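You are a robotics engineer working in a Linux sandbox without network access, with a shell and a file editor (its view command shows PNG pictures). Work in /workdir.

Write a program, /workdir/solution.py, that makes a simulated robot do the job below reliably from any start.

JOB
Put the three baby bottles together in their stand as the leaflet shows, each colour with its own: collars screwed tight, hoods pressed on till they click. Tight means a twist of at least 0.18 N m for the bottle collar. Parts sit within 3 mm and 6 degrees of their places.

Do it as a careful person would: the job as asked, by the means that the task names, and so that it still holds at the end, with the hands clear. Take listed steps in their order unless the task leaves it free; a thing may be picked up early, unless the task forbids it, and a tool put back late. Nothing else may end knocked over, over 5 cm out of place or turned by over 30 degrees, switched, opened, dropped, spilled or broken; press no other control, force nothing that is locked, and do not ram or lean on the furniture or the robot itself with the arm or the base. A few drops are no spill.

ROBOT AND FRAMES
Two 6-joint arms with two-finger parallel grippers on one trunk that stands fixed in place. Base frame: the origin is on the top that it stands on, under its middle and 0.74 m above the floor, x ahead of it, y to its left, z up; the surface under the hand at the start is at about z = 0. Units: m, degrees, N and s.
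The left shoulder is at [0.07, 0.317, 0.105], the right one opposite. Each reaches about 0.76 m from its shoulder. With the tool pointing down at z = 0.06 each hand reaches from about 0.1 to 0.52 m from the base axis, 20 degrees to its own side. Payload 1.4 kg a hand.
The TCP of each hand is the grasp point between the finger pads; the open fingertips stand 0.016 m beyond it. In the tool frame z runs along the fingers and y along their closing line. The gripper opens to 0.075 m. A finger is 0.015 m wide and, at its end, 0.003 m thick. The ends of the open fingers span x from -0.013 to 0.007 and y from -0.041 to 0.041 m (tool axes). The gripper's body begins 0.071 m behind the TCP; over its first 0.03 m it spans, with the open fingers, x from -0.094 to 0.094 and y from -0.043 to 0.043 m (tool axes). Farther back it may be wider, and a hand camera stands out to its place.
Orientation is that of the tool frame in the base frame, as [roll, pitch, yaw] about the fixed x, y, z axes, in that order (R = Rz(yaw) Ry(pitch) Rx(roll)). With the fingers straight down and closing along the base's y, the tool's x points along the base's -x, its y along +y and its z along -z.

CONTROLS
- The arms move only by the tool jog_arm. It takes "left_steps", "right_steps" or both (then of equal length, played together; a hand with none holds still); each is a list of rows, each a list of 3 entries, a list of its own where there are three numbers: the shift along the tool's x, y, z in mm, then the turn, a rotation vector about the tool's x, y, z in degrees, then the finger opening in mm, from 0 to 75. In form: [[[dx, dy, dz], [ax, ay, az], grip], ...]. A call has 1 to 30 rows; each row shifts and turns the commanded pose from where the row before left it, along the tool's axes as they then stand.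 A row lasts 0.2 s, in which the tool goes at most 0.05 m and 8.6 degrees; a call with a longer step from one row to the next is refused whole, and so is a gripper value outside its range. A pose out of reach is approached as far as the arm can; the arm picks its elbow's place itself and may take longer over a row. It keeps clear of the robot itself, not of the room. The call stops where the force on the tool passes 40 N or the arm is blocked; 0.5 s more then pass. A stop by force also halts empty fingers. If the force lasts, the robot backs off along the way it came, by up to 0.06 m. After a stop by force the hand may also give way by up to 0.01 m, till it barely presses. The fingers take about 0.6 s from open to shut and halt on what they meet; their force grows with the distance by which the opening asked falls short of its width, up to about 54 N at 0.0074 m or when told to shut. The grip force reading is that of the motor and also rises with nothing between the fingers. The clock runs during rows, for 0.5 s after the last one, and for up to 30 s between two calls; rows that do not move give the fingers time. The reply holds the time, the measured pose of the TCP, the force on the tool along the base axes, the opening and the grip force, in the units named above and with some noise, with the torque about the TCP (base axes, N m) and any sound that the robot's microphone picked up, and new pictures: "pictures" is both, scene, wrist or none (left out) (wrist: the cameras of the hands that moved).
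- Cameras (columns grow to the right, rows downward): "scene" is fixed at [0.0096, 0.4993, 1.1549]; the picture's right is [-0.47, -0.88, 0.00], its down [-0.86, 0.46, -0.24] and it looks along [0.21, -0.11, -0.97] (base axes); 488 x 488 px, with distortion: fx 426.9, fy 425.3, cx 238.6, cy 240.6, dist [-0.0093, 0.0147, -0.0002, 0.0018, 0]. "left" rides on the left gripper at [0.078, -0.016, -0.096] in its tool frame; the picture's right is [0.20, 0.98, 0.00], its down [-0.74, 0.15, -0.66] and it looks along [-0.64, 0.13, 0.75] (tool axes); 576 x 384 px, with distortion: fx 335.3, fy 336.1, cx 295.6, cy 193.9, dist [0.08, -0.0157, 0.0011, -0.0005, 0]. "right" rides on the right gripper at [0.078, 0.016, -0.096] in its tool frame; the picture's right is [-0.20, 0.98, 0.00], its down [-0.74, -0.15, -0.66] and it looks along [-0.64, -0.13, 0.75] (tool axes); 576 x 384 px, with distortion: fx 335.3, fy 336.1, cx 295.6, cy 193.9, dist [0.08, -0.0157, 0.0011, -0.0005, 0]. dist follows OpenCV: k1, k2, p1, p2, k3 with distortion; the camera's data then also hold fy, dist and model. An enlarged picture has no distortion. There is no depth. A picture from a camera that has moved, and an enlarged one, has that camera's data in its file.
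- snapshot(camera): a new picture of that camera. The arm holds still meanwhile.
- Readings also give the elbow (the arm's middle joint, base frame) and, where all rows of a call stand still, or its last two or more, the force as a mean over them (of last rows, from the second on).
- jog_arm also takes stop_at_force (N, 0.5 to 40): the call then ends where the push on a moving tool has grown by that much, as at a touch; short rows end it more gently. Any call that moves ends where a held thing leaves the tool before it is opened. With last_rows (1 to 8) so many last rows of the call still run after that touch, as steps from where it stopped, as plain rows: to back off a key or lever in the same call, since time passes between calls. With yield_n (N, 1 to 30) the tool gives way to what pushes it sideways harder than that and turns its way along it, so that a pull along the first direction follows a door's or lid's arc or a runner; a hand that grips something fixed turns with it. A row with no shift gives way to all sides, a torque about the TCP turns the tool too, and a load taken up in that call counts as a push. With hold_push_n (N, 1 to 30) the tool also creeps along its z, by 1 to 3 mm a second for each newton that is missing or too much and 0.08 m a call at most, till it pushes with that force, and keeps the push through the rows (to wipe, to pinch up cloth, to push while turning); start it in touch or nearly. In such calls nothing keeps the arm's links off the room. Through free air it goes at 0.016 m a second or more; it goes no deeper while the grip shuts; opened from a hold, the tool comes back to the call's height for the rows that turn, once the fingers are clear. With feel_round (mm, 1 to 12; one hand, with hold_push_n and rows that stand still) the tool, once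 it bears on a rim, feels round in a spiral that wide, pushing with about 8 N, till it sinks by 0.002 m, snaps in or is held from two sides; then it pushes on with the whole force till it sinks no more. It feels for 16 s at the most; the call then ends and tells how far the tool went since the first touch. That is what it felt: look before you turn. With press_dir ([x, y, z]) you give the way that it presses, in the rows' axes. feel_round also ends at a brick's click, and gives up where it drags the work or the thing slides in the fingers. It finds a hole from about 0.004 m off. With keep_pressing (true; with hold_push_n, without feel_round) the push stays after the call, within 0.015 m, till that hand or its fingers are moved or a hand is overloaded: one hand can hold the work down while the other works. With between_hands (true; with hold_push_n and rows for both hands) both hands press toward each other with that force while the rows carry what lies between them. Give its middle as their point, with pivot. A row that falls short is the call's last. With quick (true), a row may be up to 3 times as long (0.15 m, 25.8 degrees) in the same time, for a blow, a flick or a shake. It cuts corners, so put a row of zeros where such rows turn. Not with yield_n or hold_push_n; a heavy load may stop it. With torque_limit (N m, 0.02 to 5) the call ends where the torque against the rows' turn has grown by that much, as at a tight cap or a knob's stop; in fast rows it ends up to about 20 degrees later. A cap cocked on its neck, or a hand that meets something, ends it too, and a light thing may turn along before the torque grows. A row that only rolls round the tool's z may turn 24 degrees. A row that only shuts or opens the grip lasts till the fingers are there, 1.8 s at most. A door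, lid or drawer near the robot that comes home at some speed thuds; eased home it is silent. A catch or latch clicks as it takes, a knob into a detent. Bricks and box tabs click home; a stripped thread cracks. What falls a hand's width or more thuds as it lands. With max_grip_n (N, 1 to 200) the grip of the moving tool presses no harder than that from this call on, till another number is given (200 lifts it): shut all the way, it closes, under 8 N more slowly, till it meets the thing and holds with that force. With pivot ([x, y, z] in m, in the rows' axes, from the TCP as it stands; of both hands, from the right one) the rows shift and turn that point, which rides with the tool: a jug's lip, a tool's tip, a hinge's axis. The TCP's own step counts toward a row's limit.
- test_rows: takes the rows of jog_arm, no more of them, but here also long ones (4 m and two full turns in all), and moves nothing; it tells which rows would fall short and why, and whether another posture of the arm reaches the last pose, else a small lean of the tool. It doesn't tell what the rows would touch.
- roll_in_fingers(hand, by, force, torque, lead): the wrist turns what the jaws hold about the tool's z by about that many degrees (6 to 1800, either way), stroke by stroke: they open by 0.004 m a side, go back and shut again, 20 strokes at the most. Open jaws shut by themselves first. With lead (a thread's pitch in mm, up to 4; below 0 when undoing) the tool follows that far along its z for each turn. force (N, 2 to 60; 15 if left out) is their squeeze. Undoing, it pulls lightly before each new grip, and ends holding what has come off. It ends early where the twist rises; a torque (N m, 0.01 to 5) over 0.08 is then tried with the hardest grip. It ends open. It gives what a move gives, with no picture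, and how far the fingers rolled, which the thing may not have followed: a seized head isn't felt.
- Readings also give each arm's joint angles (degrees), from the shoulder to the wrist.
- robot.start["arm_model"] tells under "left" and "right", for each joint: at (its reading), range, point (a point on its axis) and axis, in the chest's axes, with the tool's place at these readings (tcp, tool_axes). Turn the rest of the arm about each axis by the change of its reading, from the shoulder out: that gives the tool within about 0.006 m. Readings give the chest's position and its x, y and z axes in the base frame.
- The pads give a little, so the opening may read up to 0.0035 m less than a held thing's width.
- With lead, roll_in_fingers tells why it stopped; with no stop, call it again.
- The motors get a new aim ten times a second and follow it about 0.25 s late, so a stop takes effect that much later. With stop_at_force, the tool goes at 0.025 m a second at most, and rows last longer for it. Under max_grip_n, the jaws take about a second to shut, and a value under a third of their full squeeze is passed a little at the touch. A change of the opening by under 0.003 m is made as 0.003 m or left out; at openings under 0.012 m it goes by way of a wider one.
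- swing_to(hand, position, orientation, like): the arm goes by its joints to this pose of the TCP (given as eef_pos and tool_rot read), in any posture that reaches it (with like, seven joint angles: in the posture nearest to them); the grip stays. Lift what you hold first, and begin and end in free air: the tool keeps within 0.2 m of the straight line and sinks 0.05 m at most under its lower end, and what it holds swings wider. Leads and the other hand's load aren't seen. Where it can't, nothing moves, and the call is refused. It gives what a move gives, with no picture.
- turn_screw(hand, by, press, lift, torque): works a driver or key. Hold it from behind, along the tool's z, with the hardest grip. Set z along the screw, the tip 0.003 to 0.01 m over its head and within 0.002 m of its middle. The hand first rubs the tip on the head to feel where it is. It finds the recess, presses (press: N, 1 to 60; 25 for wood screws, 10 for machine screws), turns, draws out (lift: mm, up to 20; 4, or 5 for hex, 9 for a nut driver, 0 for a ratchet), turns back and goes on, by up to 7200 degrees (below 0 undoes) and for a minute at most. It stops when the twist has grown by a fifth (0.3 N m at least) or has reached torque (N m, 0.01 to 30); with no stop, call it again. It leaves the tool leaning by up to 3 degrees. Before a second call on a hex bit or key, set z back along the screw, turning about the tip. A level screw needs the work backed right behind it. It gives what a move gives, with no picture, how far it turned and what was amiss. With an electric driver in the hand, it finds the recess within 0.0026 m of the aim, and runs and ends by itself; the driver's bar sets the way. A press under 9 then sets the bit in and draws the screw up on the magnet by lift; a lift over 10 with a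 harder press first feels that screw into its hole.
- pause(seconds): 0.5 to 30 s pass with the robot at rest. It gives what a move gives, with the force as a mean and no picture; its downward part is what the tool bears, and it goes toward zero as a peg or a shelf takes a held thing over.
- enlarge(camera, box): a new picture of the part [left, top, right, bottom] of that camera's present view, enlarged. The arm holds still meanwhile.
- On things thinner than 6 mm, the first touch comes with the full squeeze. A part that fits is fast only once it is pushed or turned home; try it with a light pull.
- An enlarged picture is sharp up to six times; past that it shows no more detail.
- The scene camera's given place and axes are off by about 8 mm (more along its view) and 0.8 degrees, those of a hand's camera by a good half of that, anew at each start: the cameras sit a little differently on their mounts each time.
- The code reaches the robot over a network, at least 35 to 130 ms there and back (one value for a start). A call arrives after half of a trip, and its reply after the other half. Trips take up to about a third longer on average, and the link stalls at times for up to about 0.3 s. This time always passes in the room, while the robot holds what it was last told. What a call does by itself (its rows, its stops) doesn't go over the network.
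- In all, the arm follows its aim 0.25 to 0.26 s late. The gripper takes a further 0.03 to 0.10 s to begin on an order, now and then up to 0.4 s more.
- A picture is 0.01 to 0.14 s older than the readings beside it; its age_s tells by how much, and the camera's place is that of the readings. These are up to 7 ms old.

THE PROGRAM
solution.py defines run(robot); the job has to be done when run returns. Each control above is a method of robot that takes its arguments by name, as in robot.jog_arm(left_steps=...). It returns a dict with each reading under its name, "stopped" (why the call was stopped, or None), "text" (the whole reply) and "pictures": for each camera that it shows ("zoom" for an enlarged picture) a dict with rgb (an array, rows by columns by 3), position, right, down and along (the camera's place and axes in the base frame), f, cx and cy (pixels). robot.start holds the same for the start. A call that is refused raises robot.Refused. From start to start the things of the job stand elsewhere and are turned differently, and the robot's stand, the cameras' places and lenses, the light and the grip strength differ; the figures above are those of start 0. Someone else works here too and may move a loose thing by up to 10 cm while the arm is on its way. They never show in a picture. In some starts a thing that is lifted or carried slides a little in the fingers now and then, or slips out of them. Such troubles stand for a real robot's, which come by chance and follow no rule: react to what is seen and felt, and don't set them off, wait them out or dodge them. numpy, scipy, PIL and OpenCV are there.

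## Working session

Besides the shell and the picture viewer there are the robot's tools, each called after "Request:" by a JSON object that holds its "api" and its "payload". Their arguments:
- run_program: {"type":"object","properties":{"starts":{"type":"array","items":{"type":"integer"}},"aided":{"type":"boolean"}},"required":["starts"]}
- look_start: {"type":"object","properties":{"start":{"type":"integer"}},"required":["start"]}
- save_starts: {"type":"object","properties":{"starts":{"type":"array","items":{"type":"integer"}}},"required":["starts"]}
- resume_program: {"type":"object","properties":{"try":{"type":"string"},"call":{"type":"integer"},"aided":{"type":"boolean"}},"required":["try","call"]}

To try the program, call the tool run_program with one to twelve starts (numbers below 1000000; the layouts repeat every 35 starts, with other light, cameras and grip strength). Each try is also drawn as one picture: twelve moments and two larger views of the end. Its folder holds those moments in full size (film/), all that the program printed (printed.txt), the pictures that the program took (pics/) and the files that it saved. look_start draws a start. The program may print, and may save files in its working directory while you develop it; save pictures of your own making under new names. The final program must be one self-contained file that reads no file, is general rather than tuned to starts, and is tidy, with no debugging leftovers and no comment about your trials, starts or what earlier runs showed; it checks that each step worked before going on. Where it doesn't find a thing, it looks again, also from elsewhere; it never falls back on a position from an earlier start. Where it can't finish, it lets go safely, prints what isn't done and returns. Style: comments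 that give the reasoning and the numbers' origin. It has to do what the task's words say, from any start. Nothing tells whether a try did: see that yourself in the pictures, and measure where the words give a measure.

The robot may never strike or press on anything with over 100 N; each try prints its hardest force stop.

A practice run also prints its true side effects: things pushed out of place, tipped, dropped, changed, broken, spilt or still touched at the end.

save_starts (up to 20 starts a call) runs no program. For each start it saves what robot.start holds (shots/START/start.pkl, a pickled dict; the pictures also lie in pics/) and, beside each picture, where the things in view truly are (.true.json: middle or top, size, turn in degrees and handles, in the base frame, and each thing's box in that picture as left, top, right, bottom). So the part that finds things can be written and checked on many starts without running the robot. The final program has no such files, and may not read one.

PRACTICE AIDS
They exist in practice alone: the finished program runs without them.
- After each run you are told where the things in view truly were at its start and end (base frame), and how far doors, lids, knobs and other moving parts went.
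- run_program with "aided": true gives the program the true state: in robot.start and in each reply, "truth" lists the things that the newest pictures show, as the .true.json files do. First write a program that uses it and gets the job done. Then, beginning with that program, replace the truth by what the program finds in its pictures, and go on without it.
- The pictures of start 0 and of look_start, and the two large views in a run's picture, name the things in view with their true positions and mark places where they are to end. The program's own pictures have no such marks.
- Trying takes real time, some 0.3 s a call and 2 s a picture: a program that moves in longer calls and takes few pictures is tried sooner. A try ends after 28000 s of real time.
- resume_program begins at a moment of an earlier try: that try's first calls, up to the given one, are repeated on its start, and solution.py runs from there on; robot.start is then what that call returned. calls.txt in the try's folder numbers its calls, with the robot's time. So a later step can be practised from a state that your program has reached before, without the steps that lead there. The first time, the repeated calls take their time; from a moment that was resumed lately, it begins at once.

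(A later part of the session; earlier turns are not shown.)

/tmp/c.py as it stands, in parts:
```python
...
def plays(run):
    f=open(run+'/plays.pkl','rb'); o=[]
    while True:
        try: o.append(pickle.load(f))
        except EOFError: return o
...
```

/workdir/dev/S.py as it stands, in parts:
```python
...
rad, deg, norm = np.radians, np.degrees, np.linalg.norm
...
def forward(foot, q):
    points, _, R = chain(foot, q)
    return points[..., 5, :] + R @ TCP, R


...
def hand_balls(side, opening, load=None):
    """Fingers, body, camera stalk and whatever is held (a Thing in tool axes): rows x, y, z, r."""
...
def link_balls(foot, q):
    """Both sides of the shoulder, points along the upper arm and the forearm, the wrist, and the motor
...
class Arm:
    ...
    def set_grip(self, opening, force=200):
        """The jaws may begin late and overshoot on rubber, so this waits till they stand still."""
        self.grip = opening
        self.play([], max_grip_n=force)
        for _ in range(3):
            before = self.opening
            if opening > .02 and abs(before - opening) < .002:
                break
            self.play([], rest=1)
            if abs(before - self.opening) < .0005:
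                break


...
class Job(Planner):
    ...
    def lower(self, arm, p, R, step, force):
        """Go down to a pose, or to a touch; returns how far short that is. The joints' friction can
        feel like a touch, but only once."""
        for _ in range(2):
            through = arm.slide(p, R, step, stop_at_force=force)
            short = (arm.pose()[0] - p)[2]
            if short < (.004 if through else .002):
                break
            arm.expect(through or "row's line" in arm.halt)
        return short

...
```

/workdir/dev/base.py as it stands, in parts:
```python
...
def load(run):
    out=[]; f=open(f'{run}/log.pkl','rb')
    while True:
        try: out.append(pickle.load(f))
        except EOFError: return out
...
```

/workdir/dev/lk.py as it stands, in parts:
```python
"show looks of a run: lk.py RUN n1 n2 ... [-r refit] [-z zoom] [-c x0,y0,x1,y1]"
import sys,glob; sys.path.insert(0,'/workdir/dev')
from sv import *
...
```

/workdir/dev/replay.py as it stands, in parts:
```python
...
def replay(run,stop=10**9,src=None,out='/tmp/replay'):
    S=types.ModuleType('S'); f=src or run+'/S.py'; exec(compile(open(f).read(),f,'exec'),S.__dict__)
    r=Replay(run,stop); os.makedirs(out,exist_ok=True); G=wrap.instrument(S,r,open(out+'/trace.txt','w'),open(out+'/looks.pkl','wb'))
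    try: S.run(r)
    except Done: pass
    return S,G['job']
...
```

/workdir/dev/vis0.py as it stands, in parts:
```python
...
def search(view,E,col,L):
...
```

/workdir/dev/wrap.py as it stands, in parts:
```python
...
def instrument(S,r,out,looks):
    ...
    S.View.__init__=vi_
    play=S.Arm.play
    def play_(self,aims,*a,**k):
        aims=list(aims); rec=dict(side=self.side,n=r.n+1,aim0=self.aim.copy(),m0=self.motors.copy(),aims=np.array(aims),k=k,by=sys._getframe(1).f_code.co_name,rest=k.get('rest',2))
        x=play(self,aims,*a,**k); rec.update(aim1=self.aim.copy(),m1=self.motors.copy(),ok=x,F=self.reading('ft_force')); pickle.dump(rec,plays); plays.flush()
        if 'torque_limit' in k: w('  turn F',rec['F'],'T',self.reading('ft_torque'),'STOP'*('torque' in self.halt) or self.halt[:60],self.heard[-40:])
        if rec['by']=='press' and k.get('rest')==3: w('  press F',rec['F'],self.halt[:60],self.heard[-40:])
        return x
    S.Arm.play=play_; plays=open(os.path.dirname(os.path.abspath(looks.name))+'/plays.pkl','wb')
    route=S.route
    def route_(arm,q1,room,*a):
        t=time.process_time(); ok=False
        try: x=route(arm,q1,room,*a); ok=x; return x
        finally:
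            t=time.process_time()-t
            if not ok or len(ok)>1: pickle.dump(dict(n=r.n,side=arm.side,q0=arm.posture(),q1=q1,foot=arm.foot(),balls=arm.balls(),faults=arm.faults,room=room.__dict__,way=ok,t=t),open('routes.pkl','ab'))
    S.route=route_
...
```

Request:
{"api": "run_program", "payload": {"starts": [13,11,15,17,18,19,20,22,24,25,26,27], "aided": true}}

```text
start 13: the program ran to its end; ended at 1591 s after 954 calls; force stops 0; side effects: none; picture: runs/028_start13/film.png
truly, at the start (base frame, m): bottle stand middle [0.262, 0.272, 0.016], turned 158.0 degrees; baby bottle middle [0.279, 0.787, 0.026], turned 178.0 degrees; bottle vent middle [0.096, 0.506, 0.017], turned 108.0 degrees; bottle teat middle [0.008, 0.533, 0.019], turned -7.0 degrees; baby bottle middle [0.417, 0.588, 0.063], turned -80.0 degrees; bottle teat middle [0.339, 0.524, 0.027], turned -27.0 degrees; baby bottle middle [0.156, 0.69, 0.063], turned -60.0 degrees; bottle collar middle [0.379, 0.067, 0.019], turned 9.0 degrees; teat hood middle [0.363, -0.143, 0.032], turned 111.0 degrees; bottle collar middle [0.157, 0.063, 0.022], turned 4.0 degrees; teat hood middle [0.373, -0.011, 0.032], turned 168.0 degrees; bottle collar middle [0.283, 0.03, 0.022], turned 83.0 degrees; teat hood middle [0.102, -0.104, 0.032], turned 49.0 degrees; leaflet middle [0.557, 0.262, 0.133], turned -92.0 degrees; drying board middle [0.258, -0.046, 0.004], turned -98.0 degrees; drying board middle [0.275, 0.592, 0.022], turned -92.0 degrees
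truly, at the end (base frame, m): bottle stand middle [0.263, 0.273, 0.016], turned 158.0 degrees; baby bottle middle [0.345, 0.239, 0.064], turned -158.0 degrees; baby bottle middle [0.263, 0.273, 0.064], turned -176.0 degrees; baby bottle middle [0.182, 0.306, 0.064], turned -126.0 degrees; bottle collar middle [0.345, 0.239, 0.12], turned -174.0 degrees; teat hood middle [0.345, 0.239, 0.15], turned 163.0 degrees; bottle collar middle [0.263, 0.273, 0.12], turned -43.0 degrees; teat hood middle [0.263, 0.273, 0.15], turned -157.0 degrees; bottle collar middle [0.182, 0.306, 0.12], turned 24.0 degrees; teat hood middle [0.182, 0.306, 0.15], turned -137.0 degrees; drying board middle [0.275, 0.592, 0.022], turned -92.0 degrees
330 the right arm was out of reach
END [6.0, 6.0, 6.0] MB 241 troubles 1 calls 954 robot 1591 wall 2333 cpu 88

start 11: the program ran to its end; ended at 1253 s after 752 calls; force stops 0; side effects: none; picture: runs/028_start11/film.png
truly, at the start (base frame, m): bottle stand middle [0.354, -0.032, 0.016], turned 65.0 degrees; baby bottle middle [0.317, 0.387, 0.063], turned 102.0 degrees; baby bottle middle [0.452, 0.334, 0.063], turned -166.0 degrees; bottle vent middle [0.375, 0.273, 0.05], turned -90.0 degrees; bottle teat middle [0.426, 0.215, 0.027], turned -175.0 degrees; baby bottle middle [0.257, 0.177, 0.063], turned 80.0 degrees; bottle vent middle [0.514, 0.257, 0.02], turned 15.0 degrees; bottle teat middle [0.551, 0.356, 0.023], turned -17.0 degrees; bottle collar middle [0.381, -0.288, 0.022], turned -19.0 degrees; teat hood middle [0.375, -0.478, 0.03], turned 2.0 degrees; bottle collar middle [0.215, -0.348, 0.022], turned -116.0 degrees; teat hood middle [0.468, -0.34, 0.032], turned -83.0 degrees; bottle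 collar middle [0.383, -0.374, 0.022], turned 37.0 degrees; teat hood middle [0.285, -0.445, 0.032], turned -136.0 degrees; drying board middle [0.375, 0.285, 0.022], turned -90.0 degrees; drying board middle [0.361, -0.351, 0.004], turned -79.0 degrees
truly, at the end (base frame, m): bottle stand middle [0.354, -0.032, 0.016], turned 65.0 degrees; baby bottle middle [0.317, -0.112, 0.064], turned -7.0 degrees; bottle vent middle [0.392, 0.048, 0.09], turned -152.0 degrees; bottle teat middle [0.355, -0.032, 0.146], turned 121.0 degrees; baby bottle middle [0.392, 0.047, 0.064], turned 6.0 degrees; bottle teat middle [0.392, 0.048, 0.146], turned -73.0 degrees; bottle collar middle [0.317, -0.112, 0.12], turned -91.0 degrees; teat hood middle [0.317, -0.112, 0.15], turned 100.0 degrees; bottle collar middle [0.355, -0.032, 0.12], turned 135.0 degrees; teat hood middle [0.355, -0.032, 0.15], turned -36.0 degrees; bottle collar middle [0.392, 0.047, 0.12], turned -15.0 degrees; drip dish middle [0.095, 0.665, 0.023], turned -90.0 degrees; wooden knob middle [0.008, 0.665, 0.028], turned -90.0 degrees; drying board middle [0.055, 0.71, 0.004], turned -90.0 degrees; drip grid middle [0.095, 0.762, 0.017], turned -90.0 degrees; yellow towel middle [0.284, 0.696, 0.015], its own corners [[0.179, 0.569, 0.001], [0.37, 0.578, 0.002], [0.381, 0.819, 0.001], [0.188, 0.813, 0.001]], 33% lying open
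END [6.0, 6.0, 6.0] MB 234 troubles 0 calls 752 robot 1253 wall 1780 cpu 75

start 15: the program ran to its end; ended at 1272 s after 767 calls; force stops 0; side effects: none; picture: runs/028_start15/film.png
truly, at the start (base frame, m): bottle stand middle [0.322, 0.112, 0.016], turned 165.0 degrees; baby bottle middle [0.494, 0.563, 0.063], turned -166.0 degrees; bottle vent middle [0.232, 0.633, 0.016], turned -150.0 degrees; bottle teat middle [0.18, 0.385, 0.023], turned 22.0 degrees; baby bottle middle [0.477, 0.482, 0.063], turned 156.0 degrees; bottle vent middle [0.338, 0.506, 0.02], turned -11.0 degrees; bottle teat middle [0.295, 0.384, 0.027], turned -64.0 degrees; baby bottle middle [0.097, 0.573, 0.026], turned 72.0 degrees; bottle vent middle [0.263, 0.493, 0.02], turned 40.0 degrees; bottle teat middle [0.373, 0.38, 0.027], turned -174.0 degrees; teat hood middle [0.328, -0.244, 0.032], turned 136.0 degrees; bottle collar middle [0.218, -0.132, 0.022], turned -125.0 degrees; teat hood middle [0.452, -0.176, 0.032], turned -71.0 degrees; bottle collar middle [0.318, -0.121, 0.022], turned 70.0 degrees; teat hood middle [0.154, -0.252, 0.028], turned -64.0 degrees; drying board middle [0.32, 0.491, 0.022], turned -102.0 degrees
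truly, at the end (base frame, m): bottle stand middle [0.323, 0.112, 0.016], turned 166.0 degrees; baby bottle middle [0.409, 0.09, 0.064], turned 79.0 degrees; baby bottle middle [0.323, 0.113, 0.064], turned 44.0 degrees; bottle vent middle [0.323, 0.113, 0.09], turned 104.0 degrees; baby bottle middle [0.238, 0.134, 0.064], turned -96.0 degrees; bottle collar middle [0.409, 0.09, 0.12], turned -89.0 degrees; teat hood middle [0.409, 0.09, 0.15], turned -163.0 degrees; bottle collar middle [0.323, 0.113, 0.12], turned 146.0 degrees; teat hood middle [0.323, 0.113, 0.15], turned -18.0 degrees; bottle collar middle [0.238, 0.134, 0.12], turned 3.0 degrees; teat hood middle [0.238, 0.134, 0.15], turned 33.0 degrees; drying board middle [0.323, 0.489, 0.022], turned -103.0 degrees; drip dish middle [0.045, 0.865, 0.023], turned -90.0 degrees; drying board middle [0.311, -0.128, 0.004], turned -88.0 degrees; wooden knob middle [-0.042, 0.865, 0.028], turned -90.0 degrees
END [6.0, 6.0, 6.0] MB 233 troubles 0 calls 767 robot 1272 wall 1816 cpu 67

start 17: the program ran to its end; ended at 1391 s after 812 calls; force stops 0; side effects: none; picture: runs/028_start17/film.png
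truly, at the start (base frame, m): bottle stand middle [0.347, 0.172, 0.016], turned -180.0 degrees; baby bottle middle [0.441, 0.477, 0.063], turned -100.0 degrees; bottle vent middle [0.311, 0.438, 0.02], turned -98.0 degrees; bottle teat middle [0.158, 0.409, 0.019], turned 33.0 degrees; baby bottle middle [0.622, 0.484, 0.026], turned -82.0 degrees; bottle vent middle [0.447, 0.301, 0.02], turned -41.0 degrees; bottle teat middle [0.324, 0.335, 0.027], turned 77.0 degrees; baby bottle middle [0.292, 0.585, 0.026], turned 6.0 degrees; bottle vent middle [0.454, 0.374, 0.02], turned 20.0 degrees; bottle teat middle [0.527, 0.295, 0.027], turned -19.0 degrees; bottle collar middle [0.529, -0.218, 0.022], turned 62.0 degrees; teat hood middle [0.388, -0.333, 0.032], turned -35.0 degrees; teat hood middle [0.477, -0.332, 0.032], turned -19.0 degrees; bottle collar middle [0.368, -0.11, 0.019], turned 167.0 degrees; teat hood middle [0.222, -0.345, 0.029], turned 142.0 degrees; drying board middle [0.383, -0.245, 0.004], turned -91.0 degrees
truly, at the end (base frame, m): bottle stand middle [0.347, 0.173, 0.016], turned 180.0 degrees; baby bottle middle [0.436, 0.172, 0.064], turned -160.0 degrees; baby bottle middle [0.348, 0.173, 0.064], turned -69.0 degrees; baby bottle middle [0.259, 0.174, 0.064], turned -164.0 degrees; bottle collar middle [0.436, 0.172, 0.12], turned 13.0 degrees; teat hood middle [0.436, 0.172, 0.15], turned 86.0 degrees; bottle collar middle [0.348, 0.173, 0.12], turned -52.0 degrees; teat hood middle [0.348, 0.173, 0.15], turned 53.0 degrees; bottle collar middle [0.259, 0.174, 0.12], turned 99.0 degrees; teat hood middle [0.259, 0.174, 0.15], turned -64.0 degrees; drip dish middle [0.095, 0.765, 0.023], turned -90.0 degrees; wooden knob middle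 [0.008, 0.765, 0.028], turned -90.0 degrees; drying board middle [0.376, 0.385, 0.022], turned -90.0 degrees; drying board middle [0.055, 0.81, 0.004], turned -90.0 degrees; drying board middle [0.383, -0.245, 0.004], turned -91.0 degrees; yellow towel middle [0.284, 0.795, 0.014], its own corners [[0.156, 0.663, 0.001], [0.37, 0.678, 0.002], [0.381, 0.919, 0.001], [0.188, 0.913, 0.001]], 34% lying open
723 the right arm was out of reach
END [6.0, 6.0, 6.0] MB 234 troubles 1 calls 812 robot 1391 wall 1988 cpu 93

start 18: the program ran to its end; ended at 1427 s after 828 calls; force stops 0; side effects: none; picture: runs/028_start18/film.png
truly, at the start (base frame, m): bottle stand middle [0.332, 0.06, 0.016], turned 25.0 degrees; baby bottle middle [0.382, 0.411, 0.063], turned -49.0 degrees; bottle vent middle [0.225, 0.262, 0.012], turned -117.0 degrees; bottle teat middle [0.205, 0.403, 0.024], turned 92.0 degrees; baby bottle middle [0.373, 0.592, 0.026], turned 1.0 degrees; bottle vent middle [0.432, 0.275, 0.016], turned -1.0 degrees; bottle teat middle [0.333, 0.325, 0.027], turned 1.0 degrees; baby bottle middle [0.287, 0.468, 0.063], turned -80.0 degrees; bottle vent middle [0.504, 0.436, 0.02], turned -170.0 degrees; bottle teat middle [0.491, 0.255, 0.023], turned 149.0 degrees; bottle collar middle [0.476, -0.246, 0.022], turned -62.0 degrees; teat hood middle [0.392, -0.384, 0.029], turned 12.0 degrees; bottle collar middle [0.229, -0.214, 0.022], turned 160.0 degrees; teat hood middle [0.478, -0.329, 0.032], turned 98.0 degrees; bottle collar middle [0.37, -0.166, 0.022], turned -94.0 degrees; teat hood middle [0.284, -0.338, 0.032], turned 46.0 degrees
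truly, at the end (base frame, m): bottle stand middle [0.333, 0.06, 0.016], turned 25.0 degrees; baby bottle middle [0.254, 0.021, 0.064], turned 70.0 degrees; baby bottle middle [0.333, 0.06, 0.064], turned 101.0 degrees; baby bottle middle [0.412, 0.098, 0.064], turned -157.0 degrees; bottle collar middle [0.254, 0.021, 0.12], turned -177.0 degrees; teat hood middle [0.254, 0.021, 0.15], turned 158.0 degrees; bottle collar middle [0.333, 0.06, 0.12], turned -4.0 degrees; teat hood middle [0.333, 0.06, 0.15], turned 149.0 degrees; bottle collar middle [0.412, 0.098, 0.12], turned -164.0 degrees; teat hood middle [0.412, 0.098, 0.15], turned 128.0 degrees; drying board middle [0.376, 0.388, 0.022], turned -90.0 degrees; drip dish middle [0.095, 0.765, 0.023], turned -90.0 degrees; wooden knob middle [0.008, 0.765, 0.028], turned -90.0 degrees; drying board middle [0.362, -0.253, 0.004], turned -88.0 degrees; drying board middle [0.055, 0.81, 0.004], turned -90.0 degrees; yellow towel middle [0.284, 0.796, 0.015], its own corners [[0.179, 0.669, 0.001], [0.37, 0.678, 0.002], [0.381, 0.919, 0.001], [0.188, 0.913, 0.001]], 33% lying open
130 the left arm was stopped in row 6 (left hand): the held thing left the tool; the 
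251 the blue vent is no longer where it was
END [6.0, 6.0, 6.0] MB 229 troubles 11 calls 828 robot 1427 wall 1977 cpu 77

start 19: the program ran to its end; ended at 1409 s after 819 calls; force stops 0; side effects: none; picture: runs/028_start19/film.png
truly, at the start (base frame, m): bottle stand middle [0.385, 0.194, 0.016], turned -165.0 degrees; baby bottle middle [0.623, 0.512, 0.026], turned -85.0 degrees; bottle vent middle [0.261, 0.625, 0.017], turned -30.0 degrees; bottle teat middle [0.198, 0.384, 0.023], turned 119.0 degrees; baby bottle middle [0.477, 0.599, 0.063], turned 157.0 degrees; bottle vent middle [0.336, 0.483, 0.02], turned 168.0 degrees; bottle teat middle [0.427, 0.404, 0.027], turned -70.0 degrees; baby bottle middle [0.12, 0.523, 0.026], turned -100.0 degrees; bottle vent middle [0.335, 0.438, 0.02], turned -89.0 degrees; bottle teat middle [0.509, 0.391, 0.027], turned 171.0 degrees; bottle collar middle [0.443, -0.111, 0.022], turned 137.0 degrees; teat hood middle [0.327, -0.211, 0.032], turned -62.0 degrees; bottle collar middle [0.228, -0.271, 0.02], turned -111.0 degrees; teat hood middle [0.516, -0.216, 0.032], turned -177.0 degrees; bottle collar middle [0.439, -0.27, 0.02], turned 39.0 degrees; teat hood middle [0.228, -0.178, 0.032], turned -25.0 degrees
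truly, at the end (base frame, m): bottle stand middle [0.385, 0.194, 0.016], turned -165.0 degrees; baby bottle middle [0.471, 0.217, 0.064], turned 7.0 degrees; bottle vent middle [0.385, 0.195, 0.09], turned -110.0 degrees; baby bottle middle [0.385, 0.195, 0.064], turned -30.0 degrees; baby bottle middle [0.3, 0.172, 0.064], turned -34.0 degrees; bottle collar middle [0.471, 0.217, 0.12], turned 62.0 degrees; teat hood middle [0.471, 0.217, 0.15], turned -19.0 degrees; bottle collar middle [0.385, 0.195, 0.12], turned 143.0 degrees; teat hood middle [0.385, 0.195, 0.15], turned -153.0 degrees; bottle collar middle [0.3, 0.172, 0.12], turned 54.0 degrees; teat hood middle [0.3, 0.172, 0.15], turned 30.0 degrees; drying board middle [0.381, 0.49, 0.022], turned -89.0 degrees; drip dish middle [0.095, 0.865, 0.023], turned -90.0 degrees; wooden knob middle [0.008, 0.865, 0.028], turned -90.0 degrees
183 the left arm was out of reach
724 the pink hood is no longer where it was
END [6.0, 6.0, 6.0] MB 228 troubles 2 calls 819 robot 1409 wall 1943 cpu 75

start 20: the program ran to its end; ended at 1309 s after 757 calls; force stops 0; side effects: none; picture: runs/028_start20/film.png
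truly, at the start (base frame, m): bottle stand middle [0.367, 0.23, 0.016], turned 109.0 degrees; baby bottle middle [0.254, 0.621, 0.063], turned -112.0 degrees; bottle vent middle [0.173, 0.495, 0.02], turned -118.0 degrees; bottle teat middle [0.069, 0.473, 0.019], turned 159.0 degrees; baby bottle middle [0.349, 0.637, 0.063], turned 124.0 degrees; bottle vent middle [0.399, 0.425, 0.016], turned 156.0 degrees; bottle teat middle [0.301, 0.406, 0.024], turned 3.0 degrees; baby bottle middle [0.024, 0.625, 0.026], turned -94.0 degrees; bottle vent middle [0.394, 0.54, 0.02], turned -115.0 degrees; bottle teat middle [0.233, 0.43, 0.027], turned 157.0 degrees; bottle collar middle [0.382, -0.095, 0.022], turned 122.0 degrees; teat hood middle [0.355, -0.184, 0.032], turned -76.0 degrees; bottle collar middle [0.082, -0.094, 0.018], turned -43.0 degrees; teat hood middle [0.284, 0.031, 0.032], turned 168.0 degrees; bottle collar middle [0.268, -0.057, 0.022], turned 135.0 degrees; teat hood middle [0.172, -0.075, 0.032], turned -125.0 degrees
truly, at the end (base frame, m): bottle stand middle [0.368, 0.23, 0.016], turned 109.0 degrees; baby bottle middle [0.398, 0.148, 0.064], turned 142.0 degrees; baby bottle middle [0.368, 0.231, 0.064], turned 40.0 degrees; bottle vent middle [0.34, 0.314, 0.09], turned 62.0 degrees; baby bottle middle [0.34, 0.313, 0.064], turned 159.0 degrees; bottle collar middle [0.398, 0.148, 0.12], turned 34.0 degrees; teat hood middle [0.398, 0.148, 0.15], turned -71.0 degrees; bottle collar middle [0.368, 0.231, 0.12], turned 92.0 degrees; teat hood middle [0.368, 0.231, 0.15], turned -153.0 degrees; bottle collar middle [0.34, 0.313, 0.12], turned 103.0 degrees; teat hood middle [0.34, 0.313, 0.15], turned -56.0 degrees; drying board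 middle [0.279, 0.541, 0.022], turned -92.0 degrees
254 the left arm was out of reach
286 the beige teat is no longer where it was
END [6.0, 6.0, 6.0] MB 234 troubles 2 calls 757 robot 1309 wall 1843 cpu 68

start 22: the program ran to its end; ended at 1352 s after 766 calls; force stops 0; side effects: none; picture: runs/028_start22/film.png
truly, at the start (base frame, m): bottle stand middle [0.321, 0.164, 0.016], turned -140.0 degrees; baby bottle middle [0.325, 0.55, 0.063], turned -90.0 degrees; bottle vent middle [0.061, 0.587, 0.012], turned -23.0 degrees; baby bottle middle [0.451, 0.392, 0.063], turned 135.0 degrees; bottle vent middle [0.37, 0.459, 0.02], turned -143.0 degrees; bottle teat middle [0.437, 0.574, 0.027], turned 78.0 degrees; baby bottle middle [0.092, 0.455, 0.055], turned -28.0 degrees; bottle vent middle [0.299, 0.372, 0.016], turned 132.0 degrees; bottle teat middle [0.339, 0.622, 0.023], turned -141.0 degrees; bottle collar middle [0.393, -0.261, 0.022], turned 83.0 degrees; teat hood middle [0.492, -0.143, 0.03], turned 65.0 degrees; bottle collar middle [0.154, -0.111, 0.02], turned 135.0 degrees; teat hood middle [0.396, -0.165, 0.032], turned -150.0 degrees; bottle collar middle [0.307, -0.016, 0.019], turned 97.0 degrees; drying board middle [0.322, -0.15, 0.004], turned -87.0 degrees; drying board middle [0.325, 0.485, 0.022], turned -90.0 degrees
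truly, at the end (base frame, m): bottle stand middle [0.322, 0.163, 0.016], turned -140.0 degrees; baby bottle middle [0.389, 0.22, 0.064], turned 166.0 degrees; bottle vent middle [0.322, 0.164, 0.09], turned 120.0 degrees; baby bottle middle [0.322, 0.164, 0.064], turned 78.0 degrees; baby bottle middle [0.255, 0.106, 0.064], turned 73.0 degrees; bottle vent middle [0.389, 0.22, 0.09], turned 15.0 degrees; bottle collar middle [0.389, 0.22, 0.12], turned -58.0 degrees; teat hood middle [0.389, 0.22, 0.15], turned 58.0 degrees; bottle collar middle [0.322, 0.164, 0.12], turned 170.0 degrees; teat hood middle [0.322, 0.164, 0.15], turned -132.0 degrees; bottle collar middle [0.255, 0.106, 0.12], turned -41.0 degrees; teat hood middle [0.255, 0.106, 0.15], turned 135.0 degrees; drying board middle [0.325, 0.485, 0.022], turned -90.0 degrees; drip dish middle [0.045, 0.865, 0.023], turned -90.0 degrees; drying board middle [0.322, -0.151, 0.004], turned -87.0 degrees
252 the left arm was out of reach
262 the left arm was out of reach
END [6.0, 6.0, 6.0] MB 231 troubles 2 calls 766 robot 1352 wall 1899 cpu 75

start 24: the program ran to its end; ended at 1278 s after 751 calls; force stops 1, the hardest at 48 N; side effects: none; picture: runs/028_start24/film.png
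truly, at the start (base frame, m): bottle stand middle [0.296, 0.119, 0.016], turned 29.0 degrees; baby bottle middle [0.504, 0.516, 0.063], turned 127.0 degrees; bottle vent middle [0.196, 0.483, 0.016], turned -98.0 degrees; bottle teat middle [0.213, 0.362, 0.027], turned 5.0 degrees; baby bottle middle [0.329, 0.44, 0.063], turned -8.0 degrees; bottle vent middle [0.391, 0.613, 0.017], turned 9.0 degrees; bottle teat middle [0.365, 0.359, 0.027], turned -167.0 degrees; baby bottle middle [0.279, 0.523, 0.063], turned -172.0 degrees; bottle vent middle [0.488, 0.668, 0.012], turned -165.0 degrees; bottle teat middle [0.402, 0.45, 0.027], turned 19.0 degrees; bottle collar middle [0.509, -0.039, 0.022], turned 23.0 degrees; teat hood middle [0.373, -0.232, 0.032], turned 12.0 degrees; bottle collar middle [0.167, -0.197, 0.014], turned 133.0 degrees; teat hood middle [0.514, -0.265, 0.03], turned 175.0 degrees; bottle collar middle [0.426, -0.086, 0.022], turned 177.0 degrees; teat hood middle [0.309, -0.116, 0.032], turned 161.0 degrees
truly, at the end (base frame, m): bottle stand middle [0.296, 0.119, 0.016], turned 29.0 degrees; baby bottle middle [0.22, 0.077, 0.064], turned 15.0 degrees; baby bottle middle [0.297, 0.119, 0.064], turned -92.0 degrees; bottle collar middle [0.22, 0.077, 0.12], turned -62.0 degrees; teat hood middle [0.22, 0.077, 0.15], turned 69.0 degrees; bottle collar middle [0.374, 0.161, 0.12], turned 89.0 degrees; teat hood middle [0.374, 0.161, 0.15], turned -143.0 degrees; drying board middle [0.361, 0.472, 0.022], turned -84.0 degrees; drip dish middle [0.095, 0.865, 0.023], turned -90.0 degrees; wooden knob middle [0.008, 0.865, 0.028], turned -90.0 degrees
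333 the beige teat is no longer where it was
END [6.0, 6.0, 6.0] MB 233 troubles 1 calls 751 robot 1278 wall 1813 cpu 68

start 25: the program ran to its end; ended at 1508 s after 869 calls; force stops 1, the hardest at 40 N; side effects: none; picture: runs/028_start25/film.png
truly, at the start (base frame, m): bottle stand middle [0.32, -0.088, 0.016], turned 27.0 degrees; baby bottle middle [0.329, 0.348, 0.063], turned 82.0 degrees; bottle vent middle [0.166, 0.093, 0.012], turned 142.0 degrees; bottle teat middle [0.016, 0.124, 0.019], turned 136.0 degrees; baby bottle middle [0.352, 0.179, 0.063], turned -123.0 degrees; bottle vent middle [0.505, 0.337, 0.017], turned -83.0 degrees; bottle teat middle [0.261, 0.208, 0.027], turned -75.0 degrees; baby bottle middle [0.234, 0.325, 0.063], turned -173.0 degrees; bottle vent middle [0.452, 0.145, 0.019], turned -3.0 degrees; bottle teat middle [0.495, 0.215, 0.024], turned 119.0 degrees; bottle collar middle [0.386, -0.53, 0.019], turned 43.0 degrees; teat hood middle [0.268, -0.382, 0.032], turned -97.0 degrees; bottle collar middle [0.254, -0.47, 0.022], turned 159.0 degrees; teat hood middle [0.453, -0.392, 0.032], turned 70.0 degrees; bottle collar middle [0.341, -0.269, 0.02], turned -127.0 degrees; teat hood middle [0.098, -0.489, 0.024], turned 9.0 degrees
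truly, at the end (base frame, m): bottle stand middle [0.321, -0.089, 0.016], turned 27.0 degrees; baby bottle middle [0.243, -0.127, 0.064], turned -86.0 degrees; bottle vent middle [0.4, -0.049, 0.09], turned 130.0 degrees; bottle teat middle [0.401, -0.049, 0.146], turned 59.0 degrees; baby bottle middle [0.322, -0.088, 0.064], turned -180.0 degrees; baby bottle middle [0.4, -0.049, 0.064], turned 31.0 degrees; bottle collar middle [0.243, -0.127, 0.12], turned 64.0 degrees; teat hood middle [0.243, -0.127, 0.15], turned -18.0 degrees; bottle collar middle [0.322, -0.088, 0.12], turned 154.0 degrees; teat hood middle [0.322, -0.088, 0.15], turned 124.0 degrees; bottle collar middle [0.4, -0.049, 0.12], turned 2.0 degrees; teat hood middle [0.4, -0.049, 0.15], turned 118.0 degrees; drip dish middle [0.045, 0.615, 0.023], turned -90.0 degrees; wooden knob middle [-0.042, 0.615, 0.028], turned -90.0 degrees; yellow towel middle [0.234, 0.646, 0.015], its own corners [[0.129, 0.519, 0.001], [0.32, 0.528, 0.002], [0.331, 0.769, 0.001], [0.138, 0.763, 0.001]], 33% lying open; drying board middle [0.005, 0.66, 0.004], turned -90.0 degrees
282 the fingers do not get down round the blue vent
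756 the right arm was stopped in row 7 (right hand): the held thing left the tool; th
END [6.0, 6.0, 6.0] MB 255 troubles 2 calls 869 robot 1508 wall 2006 cpu 95

start 26: the program ran to its end; ended at 1267 s after 759 calls; force stops 0; side effects: none; picture: runs/028_start26/film.png
truly, at the start (base frame, m): bottle stand middle [0.328, -0.014, 0.016], turned 39.0 degrees; baby bottle middle [0.352, 0.487, 0.026], turned 2.0 degrees; bottle vent middle [0.196, 0.304, 0.012], turned 176.0 degrees; baby bottle middle [0.438, 0.361, 0.063], turned 122.0 degrees; bottle vent middle [0.352, 0.251, 0.02], turned -141.0 degrees; bottle teat middle [0.53, 0.175, 0.027], turned -167.0 degrees; baby bottle middle [0.266, 0.48, 0.026], turned -2.0 degrees; bottle vent middle [0.523, 0.287, 0.016], turned 81.0 degrees; bottle teat middle [0.458, 0.205, 0.027], turned 54.0 degrees; bottle collar middle [0.543, -0.348, 0.022], turned 179.0 degrees; teat hood middle [0.404, -0.315, 0.032], turned -123.0 degrees; bottle collar middle [0.239, -0.24, 0.019], turned 85.0 degrees; teat hood middle [0.326, -0.396, 0.032], turned 111.0 degrees; bottle collar middle [0.439, -0.238, 0.019], turned 173.0 degrees; teat hood middle [0.212, -0.363, 0.029], turned -101.0 degrees; drying board middle [0.375, 0.285, 0.022], turned -90.0 degrees
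truly, at the end (base frame, m): bottle stand middle [0.328, -0.013, 0.016], turned 39.0 degrees; baby bottle middle [0.26, -0.069, 0.064], turned 29.0 degrees; bottle teat middle [0.397, 0.043, 0.146], turned 24.0 degrees; baby bottle middle [0.397, 0.043, 0.064], turned 149.0 degrees; bottle vent middle [0.397, 0.043, 0.09], turned 109.0 degrees; bottle teat middle [0.328, -0.013, 0.146], turned -11.0 degrees; bottle collar middle [0.328, -0.013, 0.12], turned -8.0 degrees; teat hood middle [0.328, -0.013, 0.15], turned -165.0 degrees; bottle collar middle [0.397, 0.043, 0.12], turned 28.0 degrees; teat hood middle [0.397, 0.043, 0.15], turned 30.0 degrees; drip dish middle [0.095, 0.665, 0.023], turned -90.0 degrees; wooden knob middle [0.008, 0.665, 0.028], turned -90.0 degrees; drying board middle [0.055, 0.71, 0.004], turned -90.0 degrees; yellow towel middle [0.284, 0.695, 0.014], its own corners [[0.149, 0.568, 0.001], [0.37, 0.578, 0.002], [0.381, 0.819, 0.001], [0.188, 0.813, 0.001]], 34% lying open; drying board middle [0.384, -0.368, 0.004], turned -93.0 degrees; drying board middle [0.375, 0.285, 0.022], turned -90.0 degrees
END [6.0, 6.0, 6.0] MB 231 troubles 0 calls 759 robot 1267 wall 1842 cpu 74

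start 27: the program ran to its end; ended at 1341 s after 791 calls; force stops 0; side effects: none; picture: runs/028_start27/film.png
truly, at the start (base frame, m): bottle stand middle [0.326, -0.14, 0.016], turned -20.0 degrees; baby bottle middle [0.359, 0.272, 0.063], turned 83.0 degrees; bottle vent middle [0.2, 0.074, 0.017], turned 90.0 degrees; bottle teat middle [0.159, 0.133, 0.019], turned -99.0 degrees; bottle vent middle [0.388, 0.146, 0.02], turned -86.0 degrees; bottle teat middle [0.5, 0.316, 0.023], turned 94.0 degrees; baby bottle middle [0.226, 0.138, 0.063], turned 173.0 degrees; bottle vent middle [0.464, 0.191, 0.02], turned -51.0 degrees; bottle collar middle [0.453, -0.431, 0.022], turned -48.0 degrees; teat hood middle [0.429, -0.539, 0.032], turned 47.0 degrees; bottle collar middle [0.282, -0.337, 0.022], turned -62.0 degrees; teat hood middle [0.551, -0.557, 0.028], turned 27.0 degrees; bottle collar middle [0.372, -0.331, 0.02], turned 117.0 degrees; teat hood middle [0.148, -0.443, 0.024], turned 106.0 degrees; drying board middle [0.379, 0.186, 0.022], turned -92.0 degrees; drying board middle [0.374, -0.459, 0.004], turned -92.0 degrees
truly, at the end (base frame, m): bottle stand middle [0.326, -0.14, 0.016], turned -20.0 degrees; baby bottle middle [0.244, -0.109, 0.064], turned 2.0 degrees; baby bottle middle [0.326, -0.14, 0.064], turned 44.0 degrees; bottle vent middle [0.41, -0.17, 0.09], turned 64.0 degrees; bottle teat middle [0.41, -0.17, 0.146], turned -73.0 degrees; baby bottle middle [0.409, -0.17, 0.064], turned 92.0 degrees; bottle collar middle [0.244, -0.109, 0.12], turned -79.0 degrees; teat hood middle [0.244, -0.109, 0.15], turned 104.0 degrees; bottle collar middle [0.326, -0.14, 0.12], turned -129.0 degrees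; teat hood middle [0.326, -0.14, 0.15], turned 79.0 degrees; bottle collar middle [0.409, -0.17, 0.12], turned -67.0 degrees; teat hood middle [0.409, -0.17, 0.15], turned -132.0 degrees; drip dish middle [0.095, 0.565, 0.023], turned -90.0 degrees; wooden knob middle [0.008, 0.565, 0.028], turned -90.0 degrees; drying board middle [0.055, 0.61, 0.004], turned -90.0 degrees; drip grid middle [0.095, 0.662, 0.017], turned -90.0 degrees
END [6.0, 6.0, 6.0] MB 230 troubles 0 calls 791 robot 1341 wall 1885 cpu 78
```

```bash
cd /workdir; grep -H "trouble\|not done" runs/028*/trace.txt | sed 's/runs\/028_start//; s/\/trace.txt//' | cut -c1-130; cat > dev/stops.py <<'E'
"hard stops and reach refusals of runs"
import sys; sys.path.insert(0,'/workdir/dev')
from lk import *
import re
def own(side,q):
    balls=hand_balls(side,.04); p,R=forward(0,q); hand,links=p[:,None]+balls[:,:3]@R.swapaxes(1,2),link_balls(0,q)
    return (np.min([norm(hand-links[:,k,None],axis=-1) for k in range(5)],0)-.05-balls[:,3]).min(1)
for run in sorted(glob.glob(f'/workdir/runs/{sys.argv[1]}*')):
    try: f=open(run+'/plays.pkl','rb')
    except OSError: continue
    P={}
    while True:
        try: r=pickle.load(f); P[r['n']]=r
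        except Exception: break
    for n,name,k,d in load(run):
        if name!='jog_arm': continue
        t=d['text']; s=d['stopped'] or ''; r=P[max(x for x in P if x<=n)]
        if 'out of reach' in t or 'blocked' in s or 'passed its limit' in s and 'max_grip_n' not in k and 'stop_at_force' not in k and len(r['aims']):
            why=re.search(r'\(row \d+: ([^)]*)',t); print(run[-11:],n,r['side'][0],r['by'],why.group(1) if why else s[30:120],deg(r['m1']).round().astype(int),'own %.3f'%own(r['side'],r['m1'][None])[0],r['F'])
E
python3 dev/stops.py 028; grep -i "force stop\|hardest" runs/028_start2[45]/*.txt | head
```

```text
13:[330 618s] trouble: the right arm was out of reach
17:[723 1247s] trouble: the right arm was out of reach
18:[130 284s] trouble: the left arm was stopped in row 6 (left hand): the held thing left the tool; the commanded pose is now the 
18:[251 473s] trouble: the blue vent is no longer where it was
18:[256 480s] trouble: the blue vent is no longer where it was
18:[261 487s] trouble: the blue vent is no longer where it was
18:[268 501s] trouble: the left arm was out of reach
18:[274 511s] trouble: the blue vent is no longer where it was
18:[279 519s] trouble: the blue vent is no longer where it was
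18:[284 527s] trouble: the blue vent is no longer where it was
18:[318 590s] trouble: the blue vent is no longer where it was
18:[323 597s] trouble: the blue vent is no longer where it was
18:[328 604s] trouble: the blue vent is no longer where it was
19:[183 354s] trouble: the left arm was out of reach
19:[724 1250s] trouble: the pink hood is no longer where it was
20:[254 452s] trouble: the left arm was out of reach
20:[286 518s] trouble: the beige teat is no longer where it was
22:[252 460s] trouble: the left arm was out of reach
22:[262 482s] trouble: the left arm was out of reach
24:[333 576s] trouble: the beige teat is no longer where it was
25:[282 538s] trouble: the fingers do not get down round the blue vent
25:[756 1315s] trouble: the right arm was stopped in row 7 (right hand): the held thing left the tool; the commanded pose is now t
028_start13 330 r follow the arm would meet the other arm; short by 0.008 m and 4.0 degrees [80 45 30 49 -3  7] own 0.246 [0.7 2.  0.6]
028_start17 723 r slide the arm would meet the robot's body; short by 0.006 m and 0.0 degrees [-55 -35 148  62 -50 -85] own 0.017 [ 0.1 -0.2  0.1]
028_start18 268 l slide the arm would meet the robot's body; short by 0.005 m and 0.0 degrees [-77 -25 150  58 -22 103] own 0.016 [-1.9 -0.8  2. ]
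028_start19 183 l slide the arm would meet the robot's body; short by 0.005 m and 0.0 degrees [-83 -21 141  59  -3  51] own 0.031 [-0.3  0.7  1.1]
028_start20 254 l slide the arm would meet the robot's body; short by 0.011 m and 0.0 degrees [-83 -30 153  51 -33 108] own 0.022 [-3.  -0.7 12.1]
028_start22 252 l slide the arm would meet the robot's body; short by 0.004 m and 0.0 degrees [-78 -24 148  61 -26  78] own 0.023 [-0.7 -0.7  0.9]
028_start22 262 l slide the arm would meet the robot's body; short by 0.006 m and 0.0 degrees [-68 -16 146  59 -16  92] own 0.035 [-1.2 -0.2  1. ]
028_start22 700 l set_grip the arm can't take that pose from this posture; short by 0.0 m and 3.0 degrees [  1 -14 120  34  39  38] own 0.151 [ 0.1 -0.1  0.7]
```

```bash
cd /workdir && ls && wc -l src/*.py && ls runs | tail -30 && cat dev/stops.py && cat dev/tr.sh
```

```text
dev
old
pics
runs
shots
solution.py
src
start0
v
    73 src/00_head.py
    67 src/10_kin.py
    84 src/15_parts.py
    57 src/17_hand.py
    27 src/18_faults.py
   381 src/20_sight.py
   265 src/30_world.py
   110 src/40_plan.py
   174 src/45_arm.py
    93 src/47_hold.py
   158 src/50_job.py
   540 src/60_job.py
  2029 total
028_start27
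cache17.pkl
st_a.pkl
st_b.pkl
st_c.pkl
st_d.pkl
st_e.pkl
st_f.pkl
st_g.pkl
st_h.pkl
st_i.pkl
st_j.pkl
st_k.pkl
st_l.pkl
st_m.pkl
st_n.pkl
st_o0.pkl
st_o1.pkl
st_o2.pkl
st_o3.pkl
st_p0.pkl
st_p1.pkl
st_p2.pkl
st_p3.pkl
st_q.pkl
st_r.pkl
st_s.pkl
st_t.pkl
st_u.pkl
tb.pkl
"hard stops and reach refusals of runs"
import sys; sys.path.insert(0,'/workdir/dev')
from lk import *
import re
def own(side,q):
    balls=hand_balls(side,.04); p,R=forward(0,q); hand,links=p[:,None]+balls[:,:3]@R.swapaxes(1,2),link_balls(0,q)
    return (np.min([norm(hand-links[:,k,None],axis=-1) for k in range(5)],0)-.05-balls[:,3]).min(1)
for run in sorted(glob.glob(f'/workdir/runs/{sys.argv[1]}*')):
    try: f=open(run+'/plays.pkl','rb')
    except OSError: continue
    P={}
    while True:
        try: r=pickle.load(f); P[r['n']]=r
        except Exception: break
    for n,name,k,d in load(run):
        if name!='jog_arm': continue
        t=d['text']; s=d['stopped'] or ''; r=P[max(x for x in P if x<=n)]
        if 'out of reach' in t or 'blocked' in s or 'passed its limit' in s and 'max_grip_n' not in k and 'stop_at_force' not in k and len(r['aims']):
            why=re.search(r'\(row \d+: ([^)]*)',t); print(run[-11:],n,r['side'][0],r['by'],why.group(1) if why else s[30:120],deg(r['m1']).round().astype(int),'own %.3f'%own(r['side'],r['m1'][None])[0],r['F'])
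#!/bin/bash
# tr.sh RUN [from to [width]] : without a range, only the non-look lines
f=$(ls -d /workdir/runs/*$1 | tail -1)/trace.txt
if [ -z "$2" ]; then grep -v "  look\| placed$" $f | cut -c1-150 | sed 's/ [0-9]*s\] /] /'; else awk -v a=$2 -v b=$3 '{n=substr($1,2)+0} n>=a && n<=b' $f | sed 's/ [0-9]*s\] */] /; s/look //' | cut -c1-${4:-150}; fi
```

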